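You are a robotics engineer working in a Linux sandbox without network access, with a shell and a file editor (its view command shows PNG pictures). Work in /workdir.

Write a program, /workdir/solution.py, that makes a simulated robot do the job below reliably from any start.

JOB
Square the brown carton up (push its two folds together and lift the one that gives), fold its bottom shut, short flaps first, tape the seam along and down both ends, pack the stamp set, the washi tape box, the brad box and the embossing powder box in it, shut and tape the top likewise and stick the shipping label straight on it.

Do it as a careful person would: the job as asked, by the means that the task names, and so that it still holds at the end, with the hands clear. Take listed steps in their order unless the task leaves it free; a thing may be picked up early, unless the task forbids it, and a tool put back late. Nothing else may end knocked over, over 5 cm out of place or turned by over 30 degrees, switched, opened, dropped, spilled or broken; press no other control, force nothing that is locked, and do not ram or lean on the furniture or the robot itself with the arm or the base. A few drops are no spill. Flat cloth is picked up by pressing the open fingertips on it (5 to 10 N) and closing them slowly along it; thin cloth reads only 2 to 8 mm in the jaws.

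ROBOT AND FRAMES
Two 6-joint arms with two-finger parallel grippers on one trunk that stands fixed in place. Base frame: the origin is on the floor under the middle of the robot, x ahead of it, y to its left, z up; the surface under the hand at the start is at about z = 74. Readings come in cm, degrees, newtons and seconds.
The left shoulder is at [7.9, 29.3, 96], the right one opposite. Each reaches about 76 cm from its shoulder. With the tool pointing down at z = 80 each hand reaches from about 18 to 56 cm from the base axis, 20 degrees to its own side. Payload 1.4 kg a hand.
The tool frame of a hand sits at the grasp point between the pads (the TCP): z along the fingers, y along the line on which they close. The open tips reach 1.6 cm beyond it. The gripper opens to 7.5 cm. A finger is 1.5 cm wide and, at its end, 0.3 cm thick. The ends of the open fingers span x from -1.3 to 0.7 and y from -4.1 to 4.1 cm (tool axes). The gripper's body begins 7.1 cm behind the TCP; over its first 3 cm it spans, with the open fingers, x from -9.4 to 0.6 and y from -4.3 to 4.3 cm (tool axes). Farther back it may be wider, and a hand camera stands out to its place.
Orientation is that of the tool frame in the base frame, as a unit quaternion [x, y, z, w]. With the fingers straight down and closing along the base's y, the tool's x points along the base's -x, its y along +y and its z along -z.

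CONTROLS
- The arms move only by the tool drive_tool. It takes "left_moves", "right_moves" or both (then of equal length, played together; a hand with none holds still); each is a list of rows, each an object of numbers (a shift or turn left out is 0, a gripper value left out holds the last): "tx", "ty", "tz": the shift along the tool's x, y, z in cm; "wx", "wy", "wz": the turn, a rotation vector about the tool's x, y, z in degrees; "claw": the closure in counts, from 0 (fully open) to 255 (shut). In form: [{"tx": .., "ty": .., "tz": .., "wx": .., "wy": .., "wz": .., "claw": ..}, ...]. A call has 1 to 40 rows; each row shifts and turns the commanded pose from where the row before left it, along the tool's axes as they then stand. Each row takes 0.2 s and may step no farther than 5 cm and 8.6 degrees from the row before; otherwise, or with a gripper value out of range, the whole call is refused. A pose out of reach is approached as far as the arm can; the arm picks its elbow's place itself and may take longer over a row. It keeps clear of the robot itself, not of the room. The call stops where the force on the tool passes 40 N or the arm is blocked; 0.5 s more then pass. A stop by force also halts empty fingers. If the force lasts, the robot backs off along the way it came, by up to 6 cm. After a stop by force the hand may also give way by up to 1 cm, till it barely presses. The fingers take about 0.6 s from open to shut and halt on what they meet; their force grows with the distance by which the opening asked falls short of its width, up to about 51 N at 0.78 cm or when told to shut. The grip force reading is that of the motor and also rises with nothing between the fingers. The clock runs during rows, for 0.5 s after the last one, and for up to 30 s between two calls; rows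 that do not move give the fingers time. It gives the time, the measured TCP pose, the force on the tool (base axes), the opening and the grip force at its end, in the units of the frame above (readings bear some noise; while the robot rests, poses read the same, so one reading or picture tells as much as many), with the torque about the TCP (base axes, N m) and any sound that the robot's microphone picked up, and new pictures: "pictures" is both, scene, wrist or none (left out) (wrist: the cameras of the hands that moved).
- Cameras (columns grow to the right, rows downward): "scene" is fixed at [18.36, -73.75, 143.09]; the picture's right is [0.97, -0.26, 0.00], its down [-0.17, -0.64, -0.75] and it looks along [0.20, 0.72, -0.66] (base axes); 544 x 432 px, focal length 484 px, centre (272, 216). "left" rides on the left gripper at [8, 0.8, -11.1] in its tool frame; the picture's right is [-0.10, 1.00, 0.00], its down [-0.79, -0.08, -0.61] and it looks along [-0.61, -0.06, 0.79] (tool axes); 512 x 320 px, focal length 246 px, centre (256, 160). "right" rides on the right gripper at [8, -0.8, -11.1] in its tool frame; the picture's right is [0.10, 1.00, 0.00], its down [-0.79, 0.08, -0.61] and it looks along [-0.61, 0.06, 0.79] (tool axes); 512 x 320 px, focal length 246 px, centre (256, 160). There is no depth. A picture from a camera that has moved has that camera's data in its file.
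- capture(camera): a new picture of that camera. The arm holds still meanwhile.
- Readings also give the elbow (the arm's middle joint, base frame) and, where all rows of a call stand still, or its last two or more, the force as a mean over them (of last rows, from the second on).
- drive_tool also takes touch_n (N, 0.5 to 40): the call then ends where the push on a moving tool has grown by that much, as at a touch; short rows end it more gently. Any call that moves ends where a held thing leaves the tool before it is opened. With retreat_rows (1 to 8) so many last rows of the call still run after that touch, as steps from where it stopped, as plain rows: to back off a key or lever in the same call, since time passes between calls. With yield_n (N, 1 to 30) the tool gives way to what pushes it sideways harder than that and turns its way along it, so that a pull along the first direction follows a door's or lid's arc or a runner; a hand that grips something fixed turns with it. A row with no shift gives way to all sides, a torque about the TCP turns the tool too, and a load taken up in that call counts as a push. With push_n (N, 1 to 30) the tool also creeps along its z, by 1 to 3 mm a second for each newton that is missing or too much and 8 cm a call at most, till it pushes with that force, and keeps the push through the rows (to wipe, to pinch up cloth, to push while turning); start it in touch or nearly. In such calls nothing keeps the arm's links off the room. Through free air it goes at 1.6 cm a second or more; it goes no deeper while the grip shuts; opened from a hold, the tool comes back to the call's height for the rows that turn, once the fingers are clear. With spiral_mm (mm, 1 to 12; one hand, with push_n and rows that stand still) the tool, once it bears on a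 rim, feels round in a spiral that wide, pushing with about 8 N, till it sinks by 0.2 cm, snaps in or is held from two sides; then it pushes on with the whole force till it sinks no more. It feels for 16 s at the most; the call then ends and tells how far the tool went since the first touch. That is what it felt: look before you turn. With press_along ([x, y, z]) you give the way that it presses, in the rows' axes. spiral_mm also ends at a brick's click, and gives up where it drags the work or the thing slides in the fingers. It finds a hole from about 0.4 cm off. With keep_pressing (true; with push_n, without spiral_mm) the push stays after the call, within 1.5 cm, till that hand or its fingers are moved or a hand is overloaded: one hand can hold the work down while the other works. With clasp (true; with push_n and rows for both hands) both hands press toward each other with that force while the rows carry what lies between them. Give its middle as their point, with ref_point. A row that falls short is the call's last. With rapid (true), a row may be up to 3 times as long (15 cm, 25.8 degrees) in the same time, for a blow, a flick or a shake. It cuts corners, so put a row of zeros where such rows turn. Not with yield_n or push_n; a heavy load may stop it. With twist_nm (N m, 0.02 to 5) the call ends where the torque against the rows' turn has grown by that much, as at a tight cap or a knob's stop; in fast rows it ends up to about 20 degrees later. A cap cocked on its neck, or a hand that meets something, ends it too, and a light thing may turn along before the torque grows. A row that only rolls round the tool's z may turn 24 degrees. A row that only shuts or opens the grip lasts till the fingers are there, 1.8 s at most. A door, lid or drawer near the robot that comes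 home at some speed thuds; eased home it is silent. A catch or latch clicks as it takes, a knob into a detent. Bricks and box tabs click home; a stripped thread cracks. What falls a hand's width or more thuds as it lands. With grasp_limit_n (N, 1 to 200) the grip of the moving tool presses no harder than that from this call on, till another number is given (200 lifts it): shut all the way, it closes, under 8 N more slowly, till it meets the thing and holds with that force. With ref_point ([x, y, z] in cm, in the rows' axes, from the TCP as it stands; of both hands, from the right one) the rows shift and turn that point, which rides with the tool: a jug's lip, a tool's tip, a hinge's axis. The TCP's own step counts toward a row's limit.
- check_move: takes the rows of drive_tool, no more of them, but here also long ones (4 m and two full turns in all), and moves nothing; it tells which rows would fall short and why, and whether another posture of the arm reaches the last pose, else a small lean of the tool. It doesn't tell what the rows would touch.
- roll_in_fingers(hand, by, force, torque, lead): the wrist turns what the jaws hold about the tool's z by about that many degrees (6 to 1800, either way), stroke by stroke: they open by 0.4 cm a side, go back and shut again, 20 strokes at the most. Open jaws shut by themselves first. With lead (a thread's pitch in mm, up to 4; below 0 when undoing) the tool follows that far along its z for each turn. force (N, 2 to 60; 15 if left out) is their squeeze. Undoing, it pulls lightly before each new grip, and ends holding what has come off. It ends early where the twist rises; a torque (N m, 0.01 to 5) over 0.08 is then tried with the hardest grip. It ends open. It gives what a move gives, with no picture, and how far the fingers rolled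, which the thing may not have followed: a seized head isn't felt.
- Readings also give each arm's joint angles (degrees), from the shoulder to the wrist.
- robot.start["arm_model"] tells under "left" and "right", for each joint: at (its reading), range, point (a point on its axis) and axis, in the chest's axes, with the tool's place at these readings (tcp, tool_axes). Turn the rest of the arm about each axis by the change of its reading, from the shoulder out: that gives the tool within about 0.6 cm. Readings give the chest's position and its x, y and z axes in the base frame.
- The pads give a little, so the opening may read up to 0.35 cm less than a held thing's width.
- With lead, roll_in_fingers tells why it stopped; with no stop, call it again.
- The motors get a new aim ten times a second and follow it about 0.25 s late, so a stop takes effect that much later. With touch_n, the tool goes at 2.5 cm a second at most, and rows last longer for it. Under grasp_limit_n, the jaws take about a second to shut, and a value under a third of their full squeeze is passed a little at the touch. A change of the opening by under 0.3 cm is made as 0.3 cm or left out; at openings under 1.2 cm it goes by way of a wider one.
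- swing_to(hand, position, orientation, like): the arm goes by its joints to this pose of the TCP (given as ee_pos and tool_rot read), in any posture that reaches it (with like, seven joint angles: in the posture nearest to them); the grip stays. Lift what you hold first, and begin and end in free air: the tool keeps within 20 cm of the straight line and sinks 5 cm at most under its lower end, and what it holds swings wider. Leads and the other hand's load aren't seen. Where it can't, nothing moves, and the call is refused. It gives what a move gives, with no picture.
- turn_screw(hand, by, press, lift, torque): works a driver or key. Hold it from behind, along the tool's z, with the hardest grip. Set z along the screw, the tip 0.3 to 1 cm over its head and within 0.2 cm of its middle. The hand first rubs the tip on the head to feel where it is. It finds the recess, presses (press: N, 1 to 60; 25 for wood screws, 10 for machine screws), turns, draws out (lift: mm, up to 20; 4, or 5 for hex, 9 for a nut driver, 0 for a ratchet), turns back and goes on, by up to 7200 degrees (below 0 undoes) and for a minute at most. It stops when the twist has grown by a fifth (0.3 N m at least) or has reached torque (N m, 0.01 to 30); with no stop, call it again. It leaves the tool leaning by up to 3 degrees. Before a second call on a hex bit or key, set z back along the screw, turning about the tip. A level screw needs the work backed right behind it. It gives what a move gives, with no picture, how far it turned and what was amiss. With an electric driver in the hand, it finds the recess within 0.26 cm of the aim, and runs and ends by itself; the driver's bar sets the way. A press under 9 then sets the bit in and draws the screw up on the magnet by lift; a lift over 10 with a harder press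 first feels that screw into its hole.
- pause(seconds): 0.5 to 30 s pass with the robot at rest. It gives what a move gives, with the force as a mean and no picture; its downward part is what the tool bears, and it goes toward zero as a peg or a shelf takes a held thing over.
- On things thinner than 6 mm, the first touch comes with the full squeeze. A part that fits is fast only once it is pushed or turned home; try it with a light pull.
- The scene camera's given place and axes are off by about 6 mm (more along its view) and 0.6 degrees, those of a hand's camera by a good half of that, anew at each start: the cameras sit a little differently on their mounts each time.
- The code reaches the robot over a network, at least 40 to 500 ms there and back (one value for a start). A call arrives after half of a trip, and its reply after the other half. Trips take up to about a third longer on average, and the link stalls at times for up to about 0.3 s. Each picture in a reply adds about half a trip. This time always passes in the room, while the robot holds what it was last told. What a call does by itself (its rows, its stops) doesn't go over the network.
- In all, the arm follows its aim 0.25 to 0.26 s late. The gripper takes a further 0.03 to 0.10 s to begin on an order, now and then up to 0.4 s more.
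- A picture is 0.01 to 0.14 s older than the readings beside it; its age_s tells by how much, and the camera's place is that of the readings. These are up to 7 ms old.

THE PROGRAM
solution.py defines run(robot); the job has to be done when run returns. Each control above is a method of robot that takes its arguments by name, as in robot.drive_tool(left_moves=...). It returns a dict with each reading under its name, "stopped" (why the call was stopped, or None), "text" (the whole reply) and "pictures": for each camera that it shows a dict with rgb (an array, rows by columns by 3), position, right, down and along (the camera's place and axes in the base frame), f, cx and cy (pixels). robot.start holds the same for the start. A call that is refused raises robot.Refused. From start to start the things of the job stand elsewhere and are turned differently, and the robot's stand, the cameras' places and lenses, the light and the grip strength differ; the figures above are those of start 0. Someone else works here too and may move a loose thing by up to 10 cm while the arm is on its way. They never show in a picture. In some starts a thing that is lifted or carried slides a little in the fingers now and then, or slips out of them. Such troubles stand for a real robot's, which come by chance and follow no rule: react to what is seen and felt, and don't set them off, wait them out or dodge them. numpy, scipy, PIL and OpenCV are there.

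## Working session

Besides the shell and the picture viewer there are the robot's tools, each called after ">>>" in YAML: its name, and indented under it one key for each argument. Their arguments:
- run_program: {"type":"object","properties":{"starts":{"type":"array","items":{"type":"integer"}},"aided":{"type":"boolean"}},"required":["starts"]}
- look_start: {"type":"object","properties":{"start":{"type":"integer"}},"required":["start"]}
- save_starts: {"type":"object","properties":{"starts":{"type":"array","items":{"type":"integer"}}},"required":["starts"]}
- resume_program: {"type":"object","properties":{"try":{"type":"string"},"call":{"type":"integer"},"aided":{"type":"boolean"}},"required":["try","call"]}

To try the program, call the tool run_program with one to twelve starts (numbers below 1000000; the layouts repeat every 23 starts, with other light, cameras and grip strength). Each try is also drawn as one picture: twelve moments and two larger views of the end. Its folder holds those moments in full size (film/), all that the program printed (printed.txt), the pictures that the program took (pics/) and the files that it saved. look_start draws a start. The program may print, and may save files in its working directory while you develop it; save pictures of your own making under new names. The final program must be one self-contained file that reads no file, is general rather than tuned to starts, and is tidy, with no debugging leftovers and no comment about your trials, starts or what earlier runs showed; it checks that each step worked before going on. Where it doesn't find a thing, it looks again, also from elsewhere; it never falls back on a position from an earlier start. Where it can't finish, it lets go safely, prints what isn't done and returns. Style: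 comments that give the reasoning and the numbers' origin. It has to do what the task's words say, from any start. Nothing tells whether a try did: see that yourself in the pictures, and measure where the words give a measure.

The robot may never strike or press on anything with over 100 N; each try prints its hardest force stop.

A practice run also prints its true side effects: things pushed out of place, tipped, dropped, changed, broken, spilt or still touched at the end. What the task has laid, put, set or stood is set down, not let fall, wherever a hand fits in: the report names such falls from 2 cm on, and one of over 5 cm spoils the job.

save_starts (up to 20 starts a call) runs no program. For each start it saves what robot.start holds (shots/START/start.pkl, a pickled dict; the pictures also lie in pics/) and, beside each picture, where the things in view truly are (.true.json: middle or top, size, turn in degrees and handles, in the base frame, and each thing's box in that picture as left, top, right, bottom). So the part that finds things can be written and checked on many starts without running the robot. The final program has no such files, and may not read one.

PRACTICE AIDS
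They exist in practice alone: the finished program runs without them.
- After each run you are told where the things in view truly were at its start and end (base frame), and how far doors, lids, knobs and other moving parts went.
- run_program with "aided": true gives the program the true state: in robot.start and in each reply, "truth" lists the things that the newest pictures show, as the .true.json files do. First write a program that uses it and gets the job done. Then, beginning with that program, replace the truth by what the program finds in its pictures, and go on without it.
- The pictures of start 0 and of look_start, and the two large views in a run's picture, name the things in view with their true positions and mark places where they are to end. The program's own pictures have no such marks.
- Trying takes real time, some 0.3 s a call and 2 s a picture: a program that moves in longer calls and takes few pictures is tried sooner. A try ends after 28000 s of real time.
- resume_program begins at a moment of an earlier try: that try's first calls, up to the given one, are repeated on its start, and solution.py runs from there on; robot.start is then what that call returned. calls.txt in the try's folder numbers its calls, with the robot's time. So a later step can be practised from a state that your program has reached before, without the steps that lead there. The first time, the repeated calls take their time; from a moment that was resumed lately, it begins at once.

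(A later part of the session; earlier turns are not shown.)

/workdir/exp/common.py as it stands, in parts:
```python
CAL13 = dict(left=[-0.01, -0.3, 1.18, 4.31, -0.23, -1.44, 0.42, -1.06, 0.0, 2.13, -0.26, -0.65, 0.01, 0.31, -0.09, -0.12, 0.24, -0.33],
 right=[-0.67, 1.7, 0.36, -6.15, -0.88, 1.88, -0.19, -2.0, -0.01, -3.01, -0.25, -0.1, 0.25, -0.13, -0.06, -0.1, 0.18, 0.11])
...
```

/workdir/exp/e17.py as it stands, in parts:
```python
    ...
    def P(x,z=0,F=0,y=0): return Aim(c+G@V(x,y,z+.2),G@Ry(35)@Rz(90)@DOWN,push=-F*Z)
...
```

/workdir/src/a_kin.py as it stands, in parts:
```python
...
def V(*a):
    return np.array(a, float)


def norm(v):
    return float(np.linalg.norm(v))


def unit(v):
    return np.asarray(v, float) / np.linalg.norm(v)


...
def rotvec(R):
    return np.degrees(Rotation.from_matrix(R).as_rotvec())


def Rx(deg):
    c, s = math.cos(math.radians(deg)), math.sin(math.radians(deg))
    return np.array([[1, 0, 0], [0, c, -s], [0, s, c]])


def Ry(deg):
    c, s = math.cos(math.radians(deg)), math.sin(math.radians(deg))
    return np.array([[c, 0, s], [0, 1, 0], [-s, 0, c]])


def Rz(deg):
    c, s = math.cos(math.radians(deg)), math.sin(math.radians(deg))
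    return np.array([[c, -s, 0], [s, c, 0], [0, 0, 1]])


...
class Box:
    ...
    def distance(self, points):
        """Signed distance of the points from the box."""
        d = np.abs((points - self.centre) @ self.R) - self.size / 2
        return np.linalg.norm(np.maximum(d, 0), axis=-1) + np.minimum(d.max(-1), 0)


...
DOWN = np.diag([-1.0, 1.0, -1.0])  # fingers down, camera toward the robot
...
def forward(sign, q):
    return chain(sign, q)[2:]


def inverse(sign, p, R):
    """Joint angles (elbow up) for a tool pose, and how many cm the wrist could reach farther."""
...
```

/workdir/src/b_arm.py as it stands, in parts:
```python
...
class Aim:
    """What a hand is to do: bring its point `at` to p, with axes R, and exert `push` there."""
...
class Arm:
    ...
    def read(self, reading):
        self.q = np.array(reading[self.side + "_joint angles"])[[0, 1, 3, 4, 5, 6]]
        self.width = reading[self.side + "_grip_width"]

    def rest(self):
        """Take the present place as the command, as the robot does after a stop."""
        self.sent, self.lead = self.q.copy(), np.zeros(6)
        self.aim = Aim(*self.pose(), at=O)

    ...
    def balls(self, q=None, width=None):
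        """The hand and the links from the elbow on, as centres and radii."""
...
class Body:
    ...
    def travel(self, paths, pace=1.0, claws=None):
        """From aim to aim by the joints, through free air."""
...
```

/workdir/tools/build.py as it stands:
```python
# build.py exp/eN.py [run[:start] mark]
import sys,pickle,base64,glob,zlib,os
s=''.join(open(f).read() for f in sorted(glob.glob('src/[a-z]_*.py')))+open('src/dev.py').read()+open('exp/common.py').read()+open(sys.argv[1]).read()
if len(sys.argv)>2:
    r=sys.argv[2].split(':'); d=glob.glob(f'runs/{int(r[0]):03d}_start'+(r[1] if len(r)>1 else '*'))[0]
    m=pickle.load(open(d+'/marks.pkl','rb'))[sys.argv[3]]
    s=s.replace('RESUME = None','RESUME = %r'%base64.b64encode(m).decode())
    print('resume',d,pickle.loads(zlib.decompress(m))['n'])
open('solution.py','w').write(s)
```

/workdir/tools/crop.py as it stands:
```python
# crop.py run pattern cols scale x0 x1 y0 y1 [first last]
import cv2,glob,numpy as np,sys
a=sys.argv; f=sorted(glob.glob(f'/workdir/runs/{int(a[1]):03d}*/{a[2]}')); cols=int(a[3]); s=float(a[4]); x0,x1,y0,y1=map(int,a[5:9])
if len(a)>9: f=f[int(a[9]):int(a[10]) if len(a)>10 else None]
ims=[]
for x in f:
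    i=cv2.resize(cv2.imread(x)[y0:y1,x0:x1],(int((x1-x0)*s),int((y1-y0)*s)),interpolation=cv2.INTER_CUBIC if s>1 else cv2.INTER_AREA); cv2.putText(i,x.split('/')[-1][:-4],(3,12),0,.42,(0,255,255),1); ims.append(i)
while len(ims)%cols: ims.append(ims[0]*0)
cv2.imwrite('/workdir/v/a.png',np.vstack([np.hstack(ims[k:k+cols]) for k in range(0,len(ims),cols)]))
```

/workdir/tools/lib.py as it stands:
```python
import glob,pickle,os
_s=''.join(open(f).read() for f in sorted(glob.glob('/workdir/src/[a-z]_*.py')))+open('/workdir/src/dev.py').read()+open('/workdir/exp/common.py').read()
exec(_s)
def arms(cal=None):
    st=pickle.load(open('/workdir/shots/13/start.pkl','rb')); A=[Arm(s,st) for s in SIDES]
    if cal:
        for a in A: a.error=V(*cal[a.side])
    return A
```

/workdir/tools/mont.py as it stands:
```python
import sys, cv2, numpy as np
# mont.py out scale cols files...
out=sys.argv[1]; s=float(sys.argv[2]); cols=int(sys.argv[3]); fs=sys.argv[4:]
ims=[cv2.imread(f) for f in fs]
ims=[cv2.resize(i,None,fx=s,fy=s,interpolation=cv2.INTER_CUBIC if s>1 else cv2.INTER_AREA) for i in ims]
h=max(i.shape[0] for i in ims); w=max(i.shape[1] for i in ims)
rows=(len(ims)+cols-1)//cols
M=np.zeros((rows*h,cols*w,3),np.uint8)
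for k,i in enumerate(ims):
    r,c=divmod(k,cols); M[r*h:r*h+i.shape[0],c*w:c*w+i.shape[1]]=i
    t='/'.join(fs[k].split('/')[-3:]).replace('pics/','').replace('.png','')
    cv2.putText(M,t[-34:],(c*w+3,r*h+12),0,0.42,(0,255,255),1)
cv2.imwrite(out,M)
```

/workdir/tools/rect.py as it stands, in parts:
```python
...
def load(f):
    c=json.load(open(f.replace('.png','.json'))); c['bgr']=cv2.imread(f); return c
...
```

>>> resume_program:
  try: "058_start13"
  call: 40
  aided: true

```text
start 13: the program ran to its end; ended at 60 s after 19 calls; force stops 0; side effects: none; picture: runs/059_start13/film.png
truly, at the start (base frame, cm): brown carton middle [36.8, -6.3, 74.2], turned -91.0 degrees; stamp set middle [31.6, 10.8, 75.5], turned -42.0 degrees; brown carton inside top [32.6, -6.2, 81.3], turned -91.0 degrees; washi tape box middle [28.4, 20.3, 75.9], turned 1.0 degrees; brad box middle [46.5, 8.0, 75.2], turned 86.0 degrees; embossing powder box middle [46.3, 18.0, 75.7], turned 12.0 degrees; shipping label middle [56.2, 17.2, 81.5], turned -87.0 degrees; brown carton left bottom flap middle [28.9, -3.1, 74.8], turned to 0.0 degrees (shut 90.0, open 0.0); brown carton front bottom flap middle [28.4, -6.1, 74.2], turned to 0.0 degrees (shut 90.0, open 0.0); brown carton back bottom flap middle [28.1, -20.1, 75.1], turned to 0.0 degrees (shut 90.0, open 0.0); brown carton left wall middle [36.9, -3.3, 74.8], turned to 2.0 degrees (shut 90.0, open 0.0); brown carton right bottom flap middle [28.4, -23.1, 74.4], turned to -0.0 degrees (shut 90.0, open 0.0); brown carton back wall middle [36.5, -20.3, 75.1], turned to 178.0 degrees (shut 90.0, open 0.0); brown carton right wall middle [36.4, -23.3, 74.4], turned to 2.0 degrees (shut 90.0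, open 0.0); brown carton left top flap middle [44.9, -3.5, 74.8], turned to 0.0 degrees (shut 90.0, open 0.0); brown carton front top flap middle [45.2, -6.5, 74.2], turned to 0.0 degrees (shut 90.0, open 0.0)
truly, at the end (base frame, cm): brown carton middle [33.5, -0.2, 74.2], turned -94.0 degrees; stamp set middle [30.6, 14.3, 75.5], turned -40.0 degrees; brown carton inside top [29.3, 0.1, 81.3], turned -94.0 degrees; washi tape box middle [28.3, 20.9, 75.9], turned 2.0 degrees; brad box middle [45.2, 11.9, 75.2], turned 85.0 degrees; embossing powder box middle [46.3, 18.1, 75.7], turned 11.0 degrees; shipping label middle [34.5, -6.1, 75.2], turned -153.0 degrees; brown carton back wall middle [32.5, -14.2, 75.1], turned to 178.0 degrees (shut 90.0, open 0.0); brown carton back top flap middle [40.8, -14.8, 75.0], turned to 0.0 degrees (shut 90.0, open 0.0); brown carton left wall middle [33.7, 2.8, 74.8], turned to 2.0 degrees (shut 90.0, open 0.0); brown carton front top flap middle [41.8, -0.8, 74.2], turned to 0.4 degrees (shut 90.0, open 0.0); brown carton right wall middle [32.2, -17.2, 74.4], turned to 2.0 degrees (shut 90.0, open 0.0); brown carton right top flap middle [40.2, -17.7, 74.4], turned to 0.3 degrees (shut 90.0, open 0.0); brown carton left bottom flap middle [25.7, 3.4, 74.8], turned to 0.0 degrees (shut 90.0, open 0.0); brown carton front bottom flap middle [25.1, 0.4, 74.2], turned to 0.0 degrees (shut 90.0, open 0.0); brown carton left top flap middle [41.7, 2.2, 74.8], turned to -0.0 degrees (shut 90.0, open 0.0)
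truly, parts that move: brown carton left bottom flap turns from 90 (shut) to 0 (open) degrees: 0 at the start, 0 to 0 on the way, 0 at the end; brown carton front bottom flap turns from 90 (shut) to 0 (open) degrees: 0 at the start, 0 to 0 on the way, 0 at the end; brown carton back bottom flap turns from 90 (shut) to 0 (open) degrees: 0 at the start, 0 to 0 on the way, 0 at the end; brown carton left wall turns from 90 (shut) to 0 (open) degrees: 2 at the start, 2 to 2 on the way, 2 at the end; brown carton right bottom flap turns from 90 (shut) to 0 (open) degrees: -0 at the start, -0 to -0 on the way, -0 at the end; brown carton back wall turns from 90 (shut) to 0 (open) degrees: 178 at the start, 178 to 178 on the way, 178 at the end; brown carton right wall turns from 90 (shut) to 0 (open) degrees: 2 at the start, 2 to 2 on the way, 2 at the end; brown carton left top flap turns from 90 (shut) to 0 (open) degrees: 0 at the start, 0 to 0 on the way, -0 at the end
3  61 -22]
    [ 0.22 -0.01  1.4 ] -150.0 0 [75.2, 77.4]
    [0. 0. 1.] -150.0 0 [75.2, 76.6]
#47  l aim [34.5 -5.9 76.7] err [-0.11 -0.18 -0.03] [ 0.1 -0.4 -0.2] push [ 1.2 -0.9 -1.1] w 1.22 q [ 60  42 140 -62  89 -88]
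    [-0.09  0.05  0.3 ] -150.0 0 [75.1, 75.3]
#49  l aim [33.8 -4.6 76.7] err [-0.21 -0.08 -0.1 ] [ 0.1 -0.3 -0.3] push [ 1.9 -1.6 -2.1] w 1.22 q [ 60  41 144 -65  89 -88]
    [-0.09  0.05  0.3 ] -150.0 0 [75.1, 75.3]
#51  l aim [33.  -3.3 76.7] err [-0.27 -0.14 -0.14] [ 0.2 -0.1 -0.3] push [ 2.2 -1.7 -2. ] w 1.22 q [ 60  41 147 -68  89 -88]
    [-0.14 -0.04  0.3 ] -150.0 0 [75.1, 75.3]
#53  l aim [32.  -1.6 76.7] err [-0.25  0.07 -0.11] [ 0.4  0.1 -0.1] push [ 2.5 -2.4 -2.2] w 1.22 q [ 60  40 152 -72  89 -88]
    [-0.14 -0.04  0.3 ] -150.0 0 [75.1, 75.3]
    [-0.14 -0.04  0.3 ] -150.0 0 [75.1, 75.3]
#57  r aim [35.4 -7.4 80.1] err [-0.08  0.1  -0.34] [-0.2  0.7 -0.1] push [ 0.5 -0.4  0.6] w 0.0 q [ 22  50  79  64  55 -13]
    [-6.86 -0.08  0.3 ] -153.0 0 [75.1, 75.3]
```

```bash
cd /workdir && python tools/crop.py 59 'pics/*scene.png' 4 2 190 370 190 330
```

```text
(no output)
```

View /workdir/v/a.png

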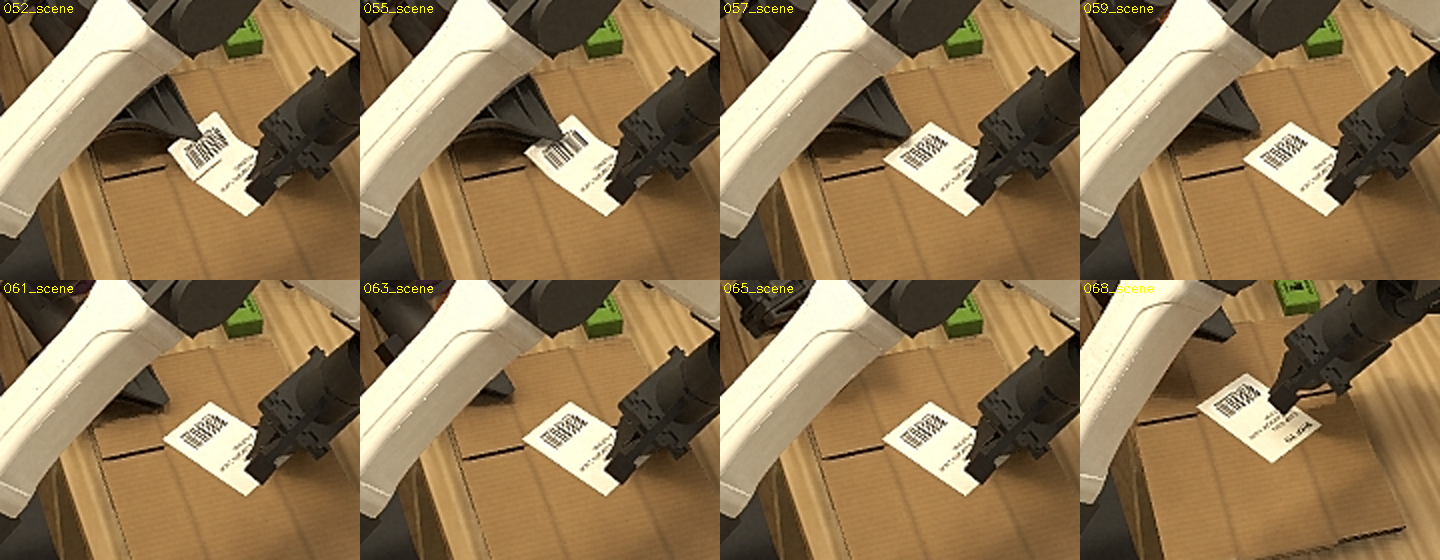

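```bash
cd /workdir
python tools/mont.py v/a.png 0.62 5 $(for n in 0 1 2 3 4 5 6 7 8 9 10 11 12 14 15 16 17 18 19 20; do ls shots/$n/pics/*left.png; done)
```

```text
(no output)
```

View /workdir/v/a.png

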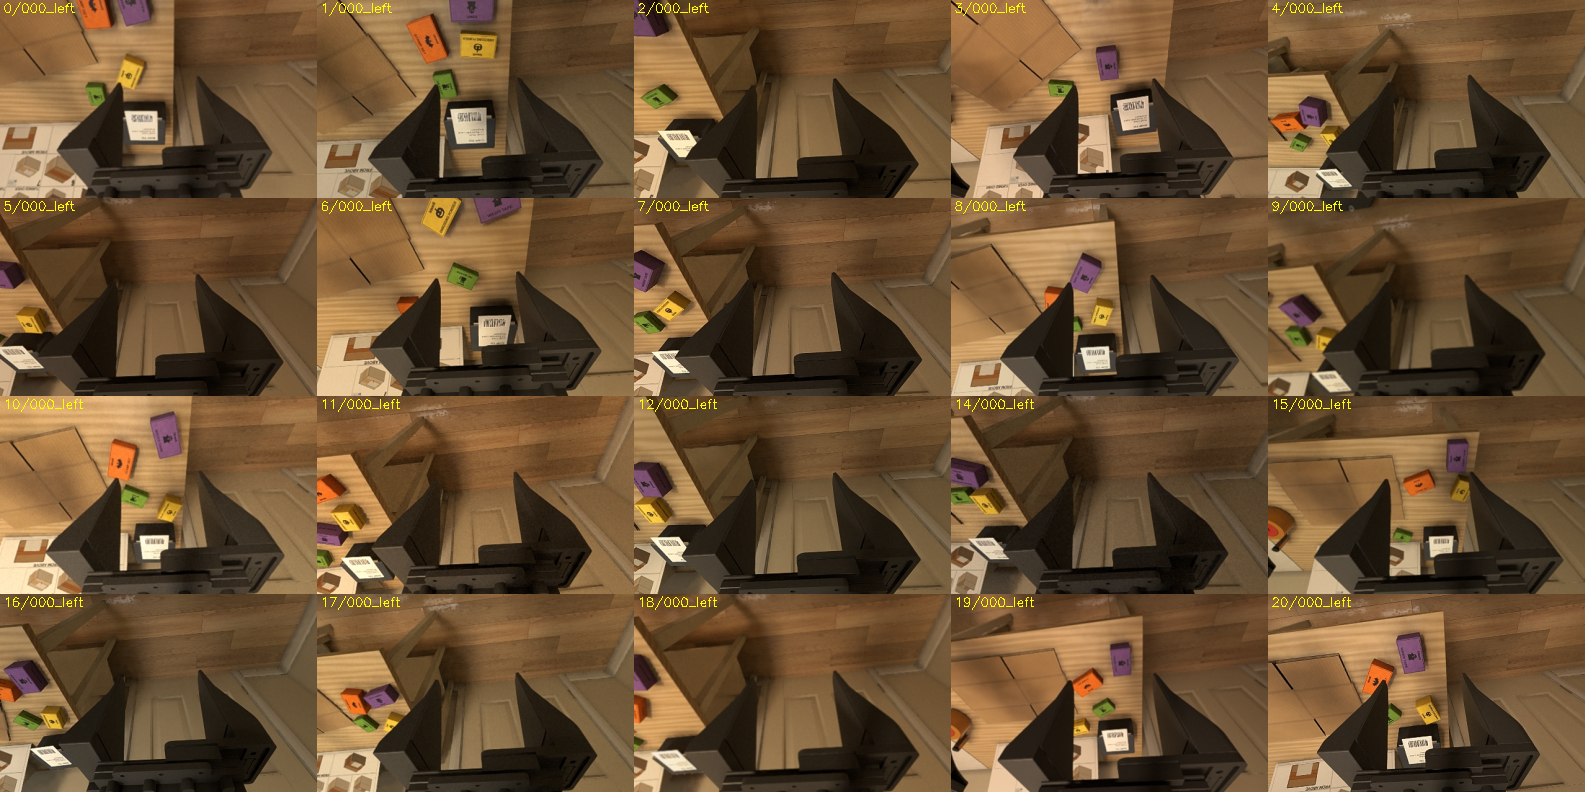

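```bash
cd /workdir && cat > /tmp/s/c.py <<'E'
exec(open('/workdir/tools/lib.py').read())
import json,collections
S=collections.defaultdict(list); M=[]
for n in range(23):
    st=pickle.load(open(f'/workdir/shots/{n}/start.pkl','rb'))
    for cam,c in st['pictures'].items():
        T=json.load(open(f'/workdir/shots/{n}/pics/000_{cam}.true.json'))['things']
        im=c['rgb'].astype('f4')+4; ab=np.dstack([np.log(im[...,0]/im[...,1]),np.log(im[...,2]/im[...,1]),np.log(im[...,1])])
        if cam!='scene':
            p=V(*st[cam+'_ee_pos']); R=Rotation.from_quat(st[cam+'_tool_rot']).as_matrix()
            M.append([cam=='left',*(R.T@(V(*c['position'])-p)),*(R.T@c['along']),c['f'],c['cx'],c['cy'],*c['rgb'].shape[:2],*p])
        for t in T:
            if 'box' in t and t['name'] in('stamp set','washi tape box','brad box','embossing powder box','brown carton','shipping label','red tape gun'):
                l,u,r,d=t['box']; P=ab[u:d,l:r].reshape(-1,3); P=P[P[:,2]>3.3]
                if len(P)<200: continue
                _,lab,ce=cv2.kmeans(np.float32(P[:,:2]),3,None,(3,20,.01),2,cv2.KMEANS_PP_CENTERS)
                w={'stamp set':(1,-.3),'washi tape box':(0,1),'brad box':(-1,0),'embossing powder box':(-.5,-1),'red tape gun':(1,.5)}.get(t['name'])
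                k=np.argmax(ce@w) if w else np.bincount(lab[:,0]).argmax()
                S[t['name']].append(np.median(P[lab[:,0]==k],0))
for k,v in S.items(): print(k,len(v),*np.percentile(v,[3,25,50,75,97],axis=0).T)
M=np.array(M,float)
for s in (1,0): print(M[M[:,0]==s].min(0),M[M[:,0]==s].max(0),sep='\n')
E
python /tmp/s/c.py; python tools/mont.py v/a.png 0.9 3 shots/{0,3,8,15,17,21}/pics/*scene.png
```

```text
stamp set 59 [0.73 0.88 0.91 0.95 1.  ] [-2.31 -2.12 -1.79 -1.54 -1.09] [3.61 3.83 4.   4.14 4.65]
washi tape box 65 [0.38 0.43 0.45 0.47 0.55] [0.18 0.26 0.29 0.31 0.35] [3.63 4.06 4.28 4.41 4.54]
brad box 60 [-0.22 -0.16 -0.15 -0.12 -0.03] [-2.11 -1.28 -1.03 -0.98 -0.9 ] [4.03 4.38 4.8  4.91 5.03]
embossing powder box 63 [0.33 0.39 0.4  0.43 0.49] [-2.7  -2.42 -2.16 -1.91 -1.3 ] [3.93 4.2  4.33 4.44 4.69]
shipping label 55 [0.   0.05 0.07 0.09 0.13] [-0.22 -0.18 -0.15 -0.14 -0.11] [4.67 5.29 5.42 5.48 5.55]
brown carton 19 [0.26 0.29 0.31 0.31 0.34] [-0.52 -0.5  -0.49 -0.47 -0.43] [4.55 4.65 4.73 4.84 4.93]
red tape gun 17 [0.67 0.98 1.11 1.15 1.18] [-0.7  -0.49 -0.39 -0.36 -0.32] [3.82 4.04 4.11 4.2  4.23]
[  1.     7.97   0.69 -11.13  -0.61  -0.06   0.79 246.   256.   160.   320.   512.    25.75   8.17  95.3 ]
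[  1.     8.11   0.86 -11.07  -0.61  -0.06   0.79 246.   256.   160.   320.   512.    35.19  53.83 101.35]
[  0.     7.97  -0.86 -11.13  -0.61   0.06   0.79 246.   256.   160.   320.   512.    25.28 -29.01  95.51]
[  0.     8.09  -0.72 -11.07  -0.61   0.06   0.79 246.   256.   160.   320.   512.    35.73  -6.93 102.65]
```

View /workdir/v/a.png

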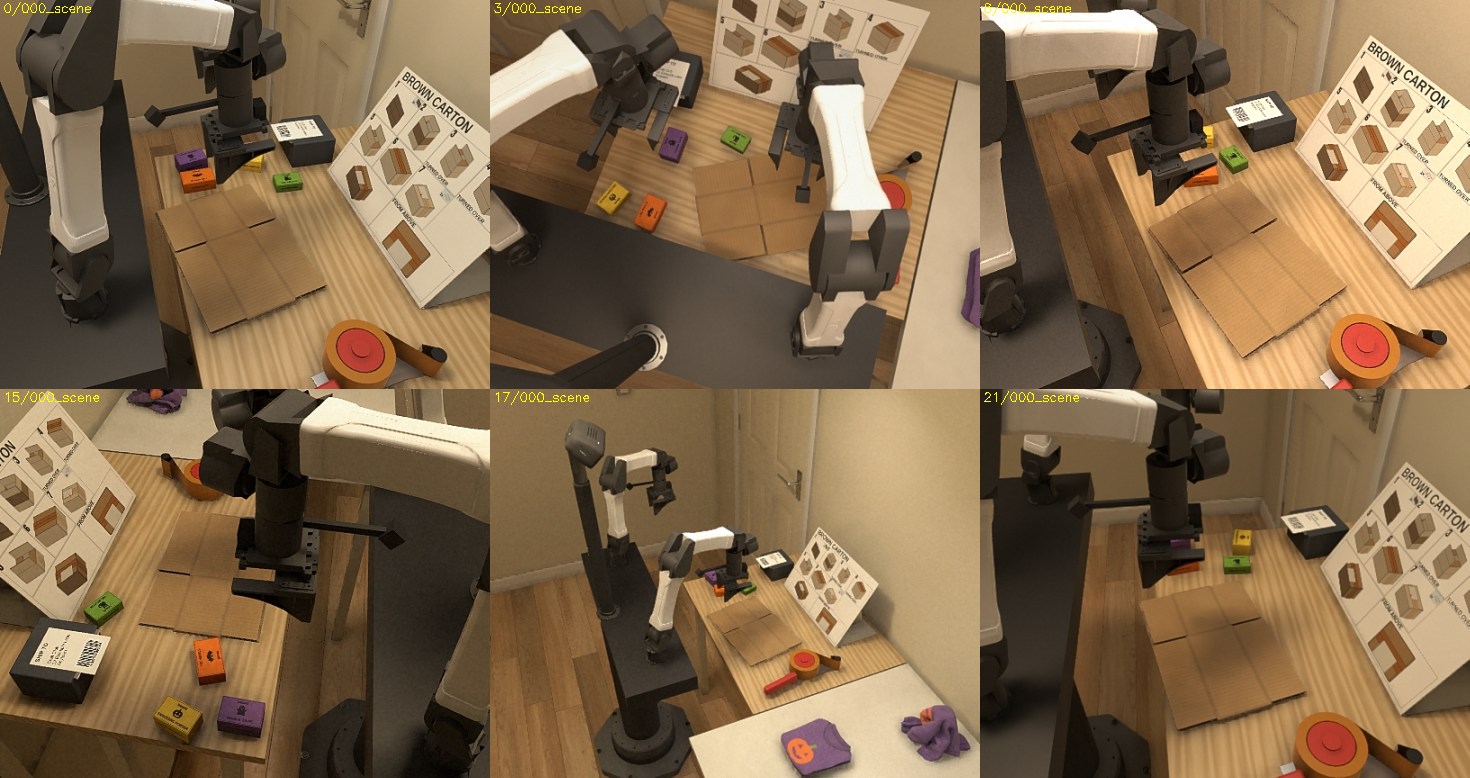

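```bash
cd /workdir && cat > /tmp/s/g.py <<'E'
exec(open('/workdir/tools/lib.py').read())
def ray(n,u,v,o=(0,0)):
    c=pickle.load(open(f'/workdir/shots/{n}/start.pkl','rb'))['pictures']['scene']
    ox,oy={0:(0,0),3:(490,0),8:(980,0),15:(0,389),17:(490,389),21:(980,389)}[n]; u,v=(u-ox)/.9,(v-oy)/.9
    return V(*c['position'])-V(*o,0),unit(V(*c['along'])+(u-c['cx'])/c['f']*V(*c['right'])+(v-c['cy'])/c['f']*V(*c['down']))
def tri(*rs):
    A=sum(np.eye(3)-np.outer(d,d) for p,d in rs); x=np.linalg.solve(A,sum((np.eye(3)-np.outer(d,d))@p for p,d in rs)); return x,[round(norm(np.cross(x-p,d)),1) for p,d in rs]
def on(r,z): return r[0]+r[1]*(z-r[0][2])/r[1][2]
D={0:(0,0),3:(0,5),8:(15,-10),15:(15,10),17:(15,0),21:(15,5)}
print('plat FR',tri(ray(17,697,679),ray(3,886,314),ray(0,168,375)))
print('plat FL',tri(ray(0,121,80),ray(21,1089,473),ray(8,1034,75)))
R=lambda n,u,v: ray(n,u,v,D[n])
print('leaf top left',tri(R(0,404,66),R(8,1370,37),R(21,1410,462),R(17,818,528)))
print('leaf top right',tri(R(17,878,580),R(3,929,9)))
for n,u,v in ((0,328,172),(8,1294,153),(21,1321,569),(17,785,578),(0,422,305),(8,1415,286),(21,1416,716),(17,835,643),(3,868,131)): print('leaf foot',n,on(R(n,u,v),74))
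for n,u,v in ((8,1108,153),(15,262,758),(3,612,150),(17,745,712),(17,880,660),(3,955,82),(3,905,300),(0,158,130),(0,195,385),(15,296,462),(15,120,455)): print('table',n,on(R(n,u,v),74))
print('counter',tri(R(17,691,738)  ,R(3,897,385)),on(R(17,691,738),74),on(R(17,885,662),74),on(R(3,957,82),74),on(R(3,898,385),74))
E
python /tmp/s/g.py; python - <<'E'
import cv2,numpy as np
a=cv2.imread('/workdir/shots/17/pics/000_scene.png')[220:420,190:470]; b=cv2.imread('/workdir/shots/3/pics/000_scene.png')[60:400,380:544]
cv2.imwrite('/workdir/v/a.png',np.hstack([cv2.resize(a,(952,680),interpolation=cv2.INTER_CUBIC),cv2.resize(b,(328,680),interpolation=cv2.INTER_CUBIC)]))
E
```

```text
plat FR (array([ 16.34, -43.91,  84.62]), [2.0, 1.1, 0.9])
plat FL (array([ 19.7 ,   2.59, 105.51]), [4.1, 1.4, 2.8])
leaf top left (array([ 71.79,   1.07, 101.62]), [1.7, 1.3, 1.6, 1.8])
leaf top right (array([ 74.36, -38.97,  99.75]), [1.3, 1.3])
leaf foot 0 [61.36  4.44 74.  ]
leaf foot 8 [58.07  3.95 74.  ]
leaf foot 21 [55.22  2.43 74.  ]
leaf foot 17 [61.65  4.91 74.  ]
leaf foot 0 [ 62.43 -36.89  74.  ]
leaf foot 8 [ 59.84 -37.41  74.  ]
leaf foot 21 [ 57.86 -40.03  74.  ]
leaf foot 17 [ 60.99 -38.91  74.  ]
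leaf foot 3 [ 56.83 -38.5   74.  ]
table 8 [17.5  22.76 74.  ]
table 15 [16.34 21.05 74.  ]
table 3 [33.67 19.86 74.  ]
table 17 [ 15.93 -55.6   74.  ]
table 17 [ 71.8  -53.08  74.  ]
table 3 [ 76.12 -56.49  74.  ]
table 3 [ 19.97 -55.68  74.  ]
table 0 [21.92 35.11 74.  ]
table 0 [ 19.01 -40.73  74.  ]
table 15 [ 19.22 -61.11  74.  ]
table 15 [ 67.1  -56.24  74.  ]
counter (array([ -1.03, -57.79,  72.15]), [3.0, 3.0]) [ -4.23 -58.36  74.  ] [ 72.93 -54.64  74.  ] [ 76.27 -56.97  74.  ] [  2.07 -57.99  74.  ]
```

View /workdir/v/a.png

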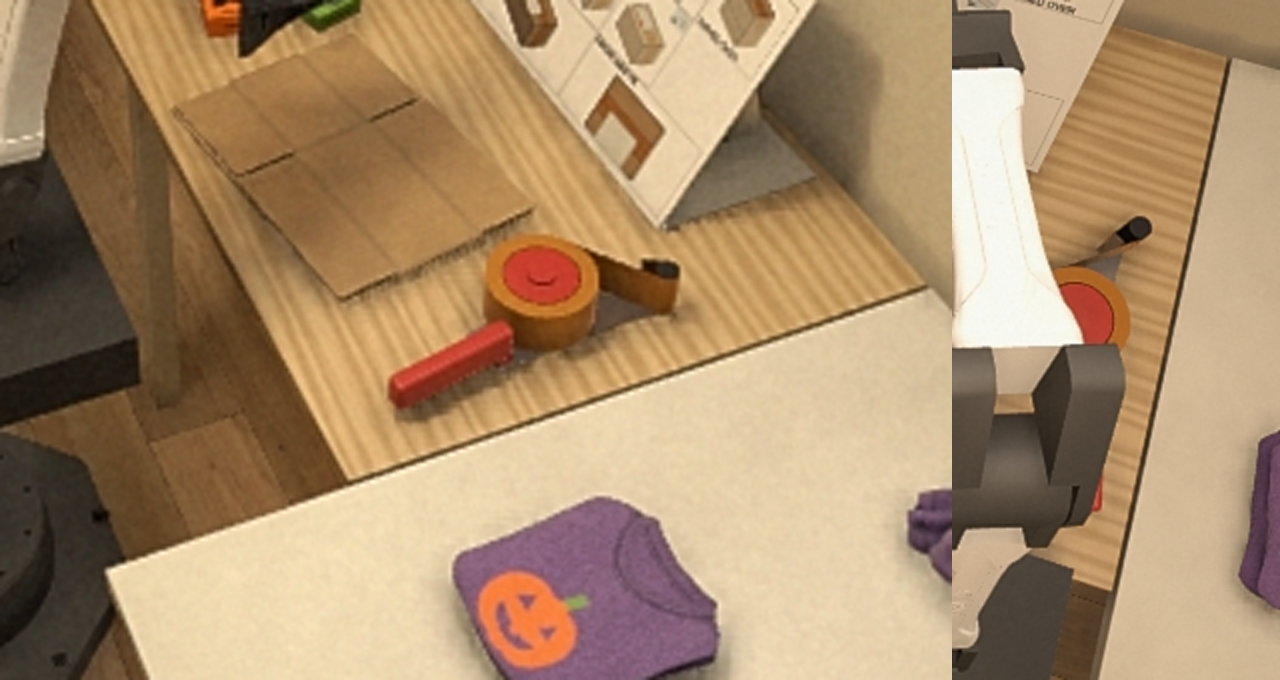

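```bash
cd /workdir
cat > exp/e17.py <<'E'
import re
def main(b):
    L,R=b.arms; out=[]
    def probe(a,p0,R0,d):
        p,Rt=forward(a.sign,a.sent); n=25
        rows=[dict(zip(("tx","ty","tz","wx","wy","wz"),map(float,[*Rt.T@(p0-p),*rotvec(Rt.T@R0)])))]+[dict(zip(("tx","ty","tz"),map(float,R0.T@d/n)))]*n
        t=b.robot.r.check_move(**{a.side+'_moves':rows})['text']
        m=re.search(r'row (\d+): ([^;]*);[^\d]*([\d.]+) cm',t)
        if not m: print(t[:150]); return
        k=int(m[1]); pb=p0+d/n*(k-1)-unit(d)*float(m[3]); q=inverse(a.sign,pb,R0)[0]; o=L if a is R else R
        out.append((a.side,q,o.q.copy(),m[2])); print(k,m[2][-22:],m[3],pb)
    for a in b.arms: a.error[:]=0; a.rest()
    b.travel({L:Aim(V(30,35,98),DOWN),R:Aim(V(32,-20,98),DOWN)},claws={L:0,R:0})
    probe(R,V(12,-5,100),Rz(90)@DOWN,-25*Z); probe(R,V(32,-5,82),Rz(90)@DOWN,-25*X); probe(R,V(36,-12,76),DOWN,-25*X)
    probe(R,V(45,-5,90),Rz(35)@Ry(-70)@DOWN,-25*X); probe(R,V(35,0,100),Rz(35)@Ry(-70)@DOWN,-20*Z); probe(R,V(30,-30,80),DOWN,-18*X)
    probe(R,V(12,-5,100),Rz(90)@DOWN,-25*X)
    for pl,Rl in ((V(36,8,90),DOWN),(V(36,0,90),Rx(-40)@DOWN),(V(36,0,90),Rz(-40)@Ry(-60)@Rz(-90)@DOWN)):
        b.travel({R:Aim(V(32,-30,98),DOWN)}); b.travel({L:Aim(pl,Rl)})
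        for p0,R0 in ((V(36,-18,92),DOWN),(V(36,-18,92),Rx(40)@DOWN),(V(27,-18,100),Rz(40)@DOWN),(V(38,-18,105),Rz(30)@Ry(-70)@DOWN)): probe(R,p0,R0,30*Y)
    pickle.dump(out,open('probe.pkl','wb'))
E
python tools/build.py exp/e17.py
```

```text
(no output)
```

>>> run_program:
  starts: [13]

```text
start 13: the program ran to its end; ended at 20 s after 26 calls; force stops 0; side effects: none; picture: runs/060_start13/film.png
truly, at the start (base frame, cm): brown carton middle [36.8, -6.3, 74.2], turned -91.0 degrees; stamp set middle [31.6, 10.8, 75.5], turned -42.0 degrees; brown carton inside top [32.6, -6.2, 81.3], turned -91.0 degrees; washi tape box middle [28.4, 20.3, 75.9], turned 1.0 degrees; brad box middle [46.5, 8.0, 75.2], turned 86.0 degrees; embossing powder box middle [46.3, 18.0, 75.7], turned 12.0 degrees; shipping label middle [56.2, 17.2, 81.5], turned -87.0 degrees; brown carton left bottom flap middle [28.9, -3.1, 74.8], turned to 0.0 degrees (shut 90.0, open 0.0); brown carton front bottom flap middle [28.4, -6.1, 74.2], turned to 0.0 degrees (shut 90.0, open 0.0); brown carton back bottom flap middle [28.1, -20.1, 75.1], turned to 0.0 degrees (shut 90.0, open 0.0); brown carton left wall middle [36.9, -3.3, 74.8], turned to 2.0 degrees (shut 90.0, open 0.0); brown carton right bottom flap middle [28.4, -23.1, 74.4], turned to -0.0 degrees (shut 90.0, open 0.0); brown carton back wall middle [36.5, -20.3, 75.1], turned to 178.0 degrees (shut 90.0, open 0.0); brown carton right wall middle [36.4, -23.3, 74.4], turned to 2.0 degrees (shut 90.0, open 0.0); brown carton left top flap middle [44.9, -3.5, 74.8], turned to 0.0 degrees (shut 90.0, open 0.0); brown carton front top flap middle [45.2, -6.5, 74.2], turned to 0.0 degrees (shut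 90.0, open 0.0)
truly, at the end (base frame, cm): brown carton middle [36.8, -6.3, 74.2], turned -91.0 degrees; stamp set middle [31.6, 10.8, 75.5], turned -42.0 degrees; brown carton inside top [32.6, -6.2, 81.3], turned -91.0 degrees; washi tape box middle [28.4, 20.3, 75.9], turned 1.0 degrees; brad box middle [46.5, 8.0, 75.2], turned 86.0 degrees; embossing powder box middle [46.3, 18.0, 75.7], turned 12.0 degrees; shipping label middle [56.2, 17.2, 81.5], turned -87.0 degrees; brown carton left wall middle [36.9, -3.3, 74.8], turned to 2.0 degrees (shut 90.0, open 0.0); brown carton left bottom flap middle [28.9, -3.1, 74.8], turned to 0.0 degrees (shut 90.0, open 0.0); brown carton left top flap middle [44.9, -3.5, 74.8], turned to 0.0 degrees (shut 90.0, open 0.0); brown carton front bottom flap middle [28.4, -6.1, 74.2], turned to 0.0 degrees (shut 90.0, open 0.0); brown carton front top flap middle [45.2, -6.5, 74.2], turned to 0.0 degrees (shut 90.0, open 0.0); brown carton right bottom flap middle [28.4, -23.1, 74.4], turned to -0.0 degrees (shut 90.0, open 0.0); brown carton right wall middle [36.4, -23.3, 74.4], turned to 2.0 degrees (shut 90.0, open 0.0); brown carton back wall middle [36.5, -20.3, 75.1], turned to 178.0 degrees (shut 90.0, open 0.0); brown carton back bottom flap middle [28.1, -20.1, 75.1], turned to 0.0 degrees (shut 90.0, open 0.0)
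truly, parts that move: brown carton left bottom flap turns from 90 (shut) to 0 (open) degrees: 0 at the start, 0 to 0 on the way, 0 at the end; brown carton front bottom flap turns from 90 (shut) to 0 (open) degrees: 0 at the start, 0 to 0 on the way, 0 at the end; brown carton back bottom flap turns from 90 (shut) to 0 (open) degrees: 0 at the start, 0 to 0 on the way, 0 at the end; brown carton left wall turns from 90 (shut) to 0 (open) degrees: 2 at the start, 2 to 2 on the way, 2 at the end; brown carton right bottom flap turns from 90 (shut) to 0 (open) degrees: -0 at the start, -0 to -0 on the way, -0 at the end; brown carton back wall turns from 90 (shut) to 0 (open) degrees: 178 at the start, 178 to 178 on the way, 178 at the end; brown carton right wall turns from 90 (shut) to 0 (open) degrees: 2 at the start, 2 to 2 on the way, 2 at the end; brown carton left top flap turns from 90 (shut) to 0 (open) degrees: 0 at the start, 0 to 0 on the way, 0 at the end
14  meet the robot's body 0.6 [12.  -5.  87.6]
16  meet the robot's body 1.1 [18.1 -5.  82. ]
21  meet the robot's body 1.1 [ 17.1 -12.   76. ]
18  meet the robot's body 1.0 [29. -5. 90.]
every row is in reach
13  meet the robot's body 0.5 [ 21.86 -30.    80.  ]
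11  meet the robot's body 1.2 [  3.2  -5.  100. ]
10 uld meet the other arm 0.3 [36.  -7.5 92. ]
20 uld meet the other arm 1.1 [36.   3.7 92. ]
12 uld meet the other arm 1.0 [ 27.   -5.8 100. ]
20 uld meet the other arm 1.2 [ 38.    3.6 105. ]
15 uld meet the other arm 1.6 [36.  -2.8 92. ]
24 uld meet the other arm 1.2 [36.   8.4 92. ]
16 (1 is at the shoulder) 1.1 [ 27.   -1.1 100. ]
23 uld meet the other arm 1.2 [ 38.    7.2 105. ]
19 uld meet the other arm 0.7 [36.   2.9 92. ]
every row is in reach
15 uld meet the other arm 0.3 [ 27.   -1.5 100. ]
25 uld meet the other arm 0.5 [ 38.   10.3 105. ]
```

```bash
cd /workdir && cat > /tmp/s/p.py <<'E'
exec(open('/workdir/tools/lib.py').read())
A=arms(); B=arms(CAL13); P=Box(V(-4,0,80),np.eye(3),(40,88,12))
for s,q,qo,why in pickle.load(open(glob.glob('/workdir/runs/060*/probe.pkl')[0],'rb')):
    o=[]
    for L,R in (A,B):
        (c,r),(d,t)=R.balls(q,0),L.balls(qo,0); D=np.linalg.norm(c[:,None]-d[None],axis=2)-r[:,None]-t[None]; i,j=np.unravel_index(D.argmin(),D.shape)
        e=P.distance(c)-r; o.append('%.1f (%d,%d) plat %.1f (%d)'%(D.min(),i-len(c),j-len(c),e.min(),e.argmin()-len(c)))
    print(why[-20:],np.round(q),o,c[e.argmin()])
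E
python /tmp/s/p.py
```

```text
eet the robot's body [ 78.  11. 117.  52.  90. -12.] ['22.8 (-1,-10) plat 0.0 (-167)', '21.6 (-1,-10) plat -1.2 (-166)'] [ 9.4  -3.71 84.75]
eet the robot's body [ 68.  21. 119.  41.  90. -22.] ['23.7 (-1,-23) plat 0.3 (-118)', '24.0 (-1,-23) plat -1.4 (-134)'] [14.61 -4.32 83.88]
eet the robot's body [ 49.  18. 143.  19.  90.  49.] ['36.3 (-1,-23) plat -0.3 (-11)', '36.1 (-1,-23) plat -1.5 (-11)'] [  6.35 -11.19  86.72]
eet the robot's body [ 56. -10. 164. -43. 110.   7.] ['35.7 (-70,-23) plat -0.8 (-11)', '35.7 (-70,-23) plat -2.0 (-11)'] [ 15.3  -12.15  86.17]
eet the robot's body [  0.   2. 148.  30.  90.  -0.] ['53.2 (-10,-10) plat 3.7 (-11)', '53.0 (-9,-10) plat 2.3 (-11)'] [ 11.26 -29.86  90.53]
eet the robot's body [95.  5. 95. 80. 90.  5.] ['17.9 (-1,-10) plat 12.4 (-167)', '18.3 (-1,-10) plat 10.8 (-166)'] [-0.52 -3.16 96.83]
d meet the other arm [33. 32. 77. 71. 90. 33.] ['-0.1 (-1,-1) plat 18.9 (-11)', '1.0 (-1,-1) plat 16.9 (-11)'] [ 25.42  -6.71 102.56]
d meet the other arm [34. 28. 94. 33. 58. 41.] ['-0.3 (-1,-1) plat 16.6 (-11)', '1.4 (-1,-1) plat 15.0 (-11)'] [ 25.24  -3.55 100.49]
d meet the other arm [48. 21. 75. 84. 90.  8.] ['-0.2 (-1,-4) plat 16.2 (-166)', '1.3 (-1,-5) plat 14.7 (-166)'] [25.09 -4.16 97.53]
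d meet the other arm [ 53.  -1. 116.  -3. 112.   8.] ['0.3 (-162,-18) plat 15.5 (-11)', '1.7 (-162,-17) plat 14.6 (-11)'] [ 23.64  -2.14 101.  ]
d meet the other arm [38. 39. 66. 75. 90. 38.] ['-0.5 (-1,-1) plat 18.9 (-11)', '1.0 (-1,-1) plat 16.8 (-11)'] [ 25.41  -1.91 102.53]
d meet the other arm [39. 33. 86. 33. 60. 46.] ['-1.9 (-19,-31) plat 16.6 (-11)', '-1.9 (-98,-19) plat 15.0 (-11)'] [ 25.22   1.21 100.49]
 is at the shoulder) [52. 30. 61. 88. 90. 12.] ['0.9 (-1,-5) plat 16.2 (-166)', '1.3 (-1,-5) plat 14.5 (-166)'] [24.98  0.67 97.42]
d meet the other arm [ 57.   5. 109.  -2. 115.  10.] ['0.1 (-166,-17) plat 15.5 (-11)', '0.7 (-162,-3) plat 14.5 (-11)'] [ 23.6    1.53 100.9 ]
d meet the other arm [44. 51. 44. 84. 90. 44.] ['-1.7 (-11,-1) plat 18.9 (-11)', '-4.7 (-11,-1) plat 16.8 (-11)'] [ 25.4    3.91 102.47]
d meet the other arm [52. 29. 63. 88. 90. 12.] ['-0.6 (-20,-1) plat 16.2 (-166)', '-2.8 (-110,-1) plat 14.5 (-166)'] [24.99  0.26 97.43]
d meet the other arm [ 59.  11. 103.  -1. 117.  11.] ['-1.6 (-11,-2) plat 15.5 (-11)', '-4.7 (-11,-2) plat 14.4 (-11)'] [ 23.57   4.67 100.81]
```

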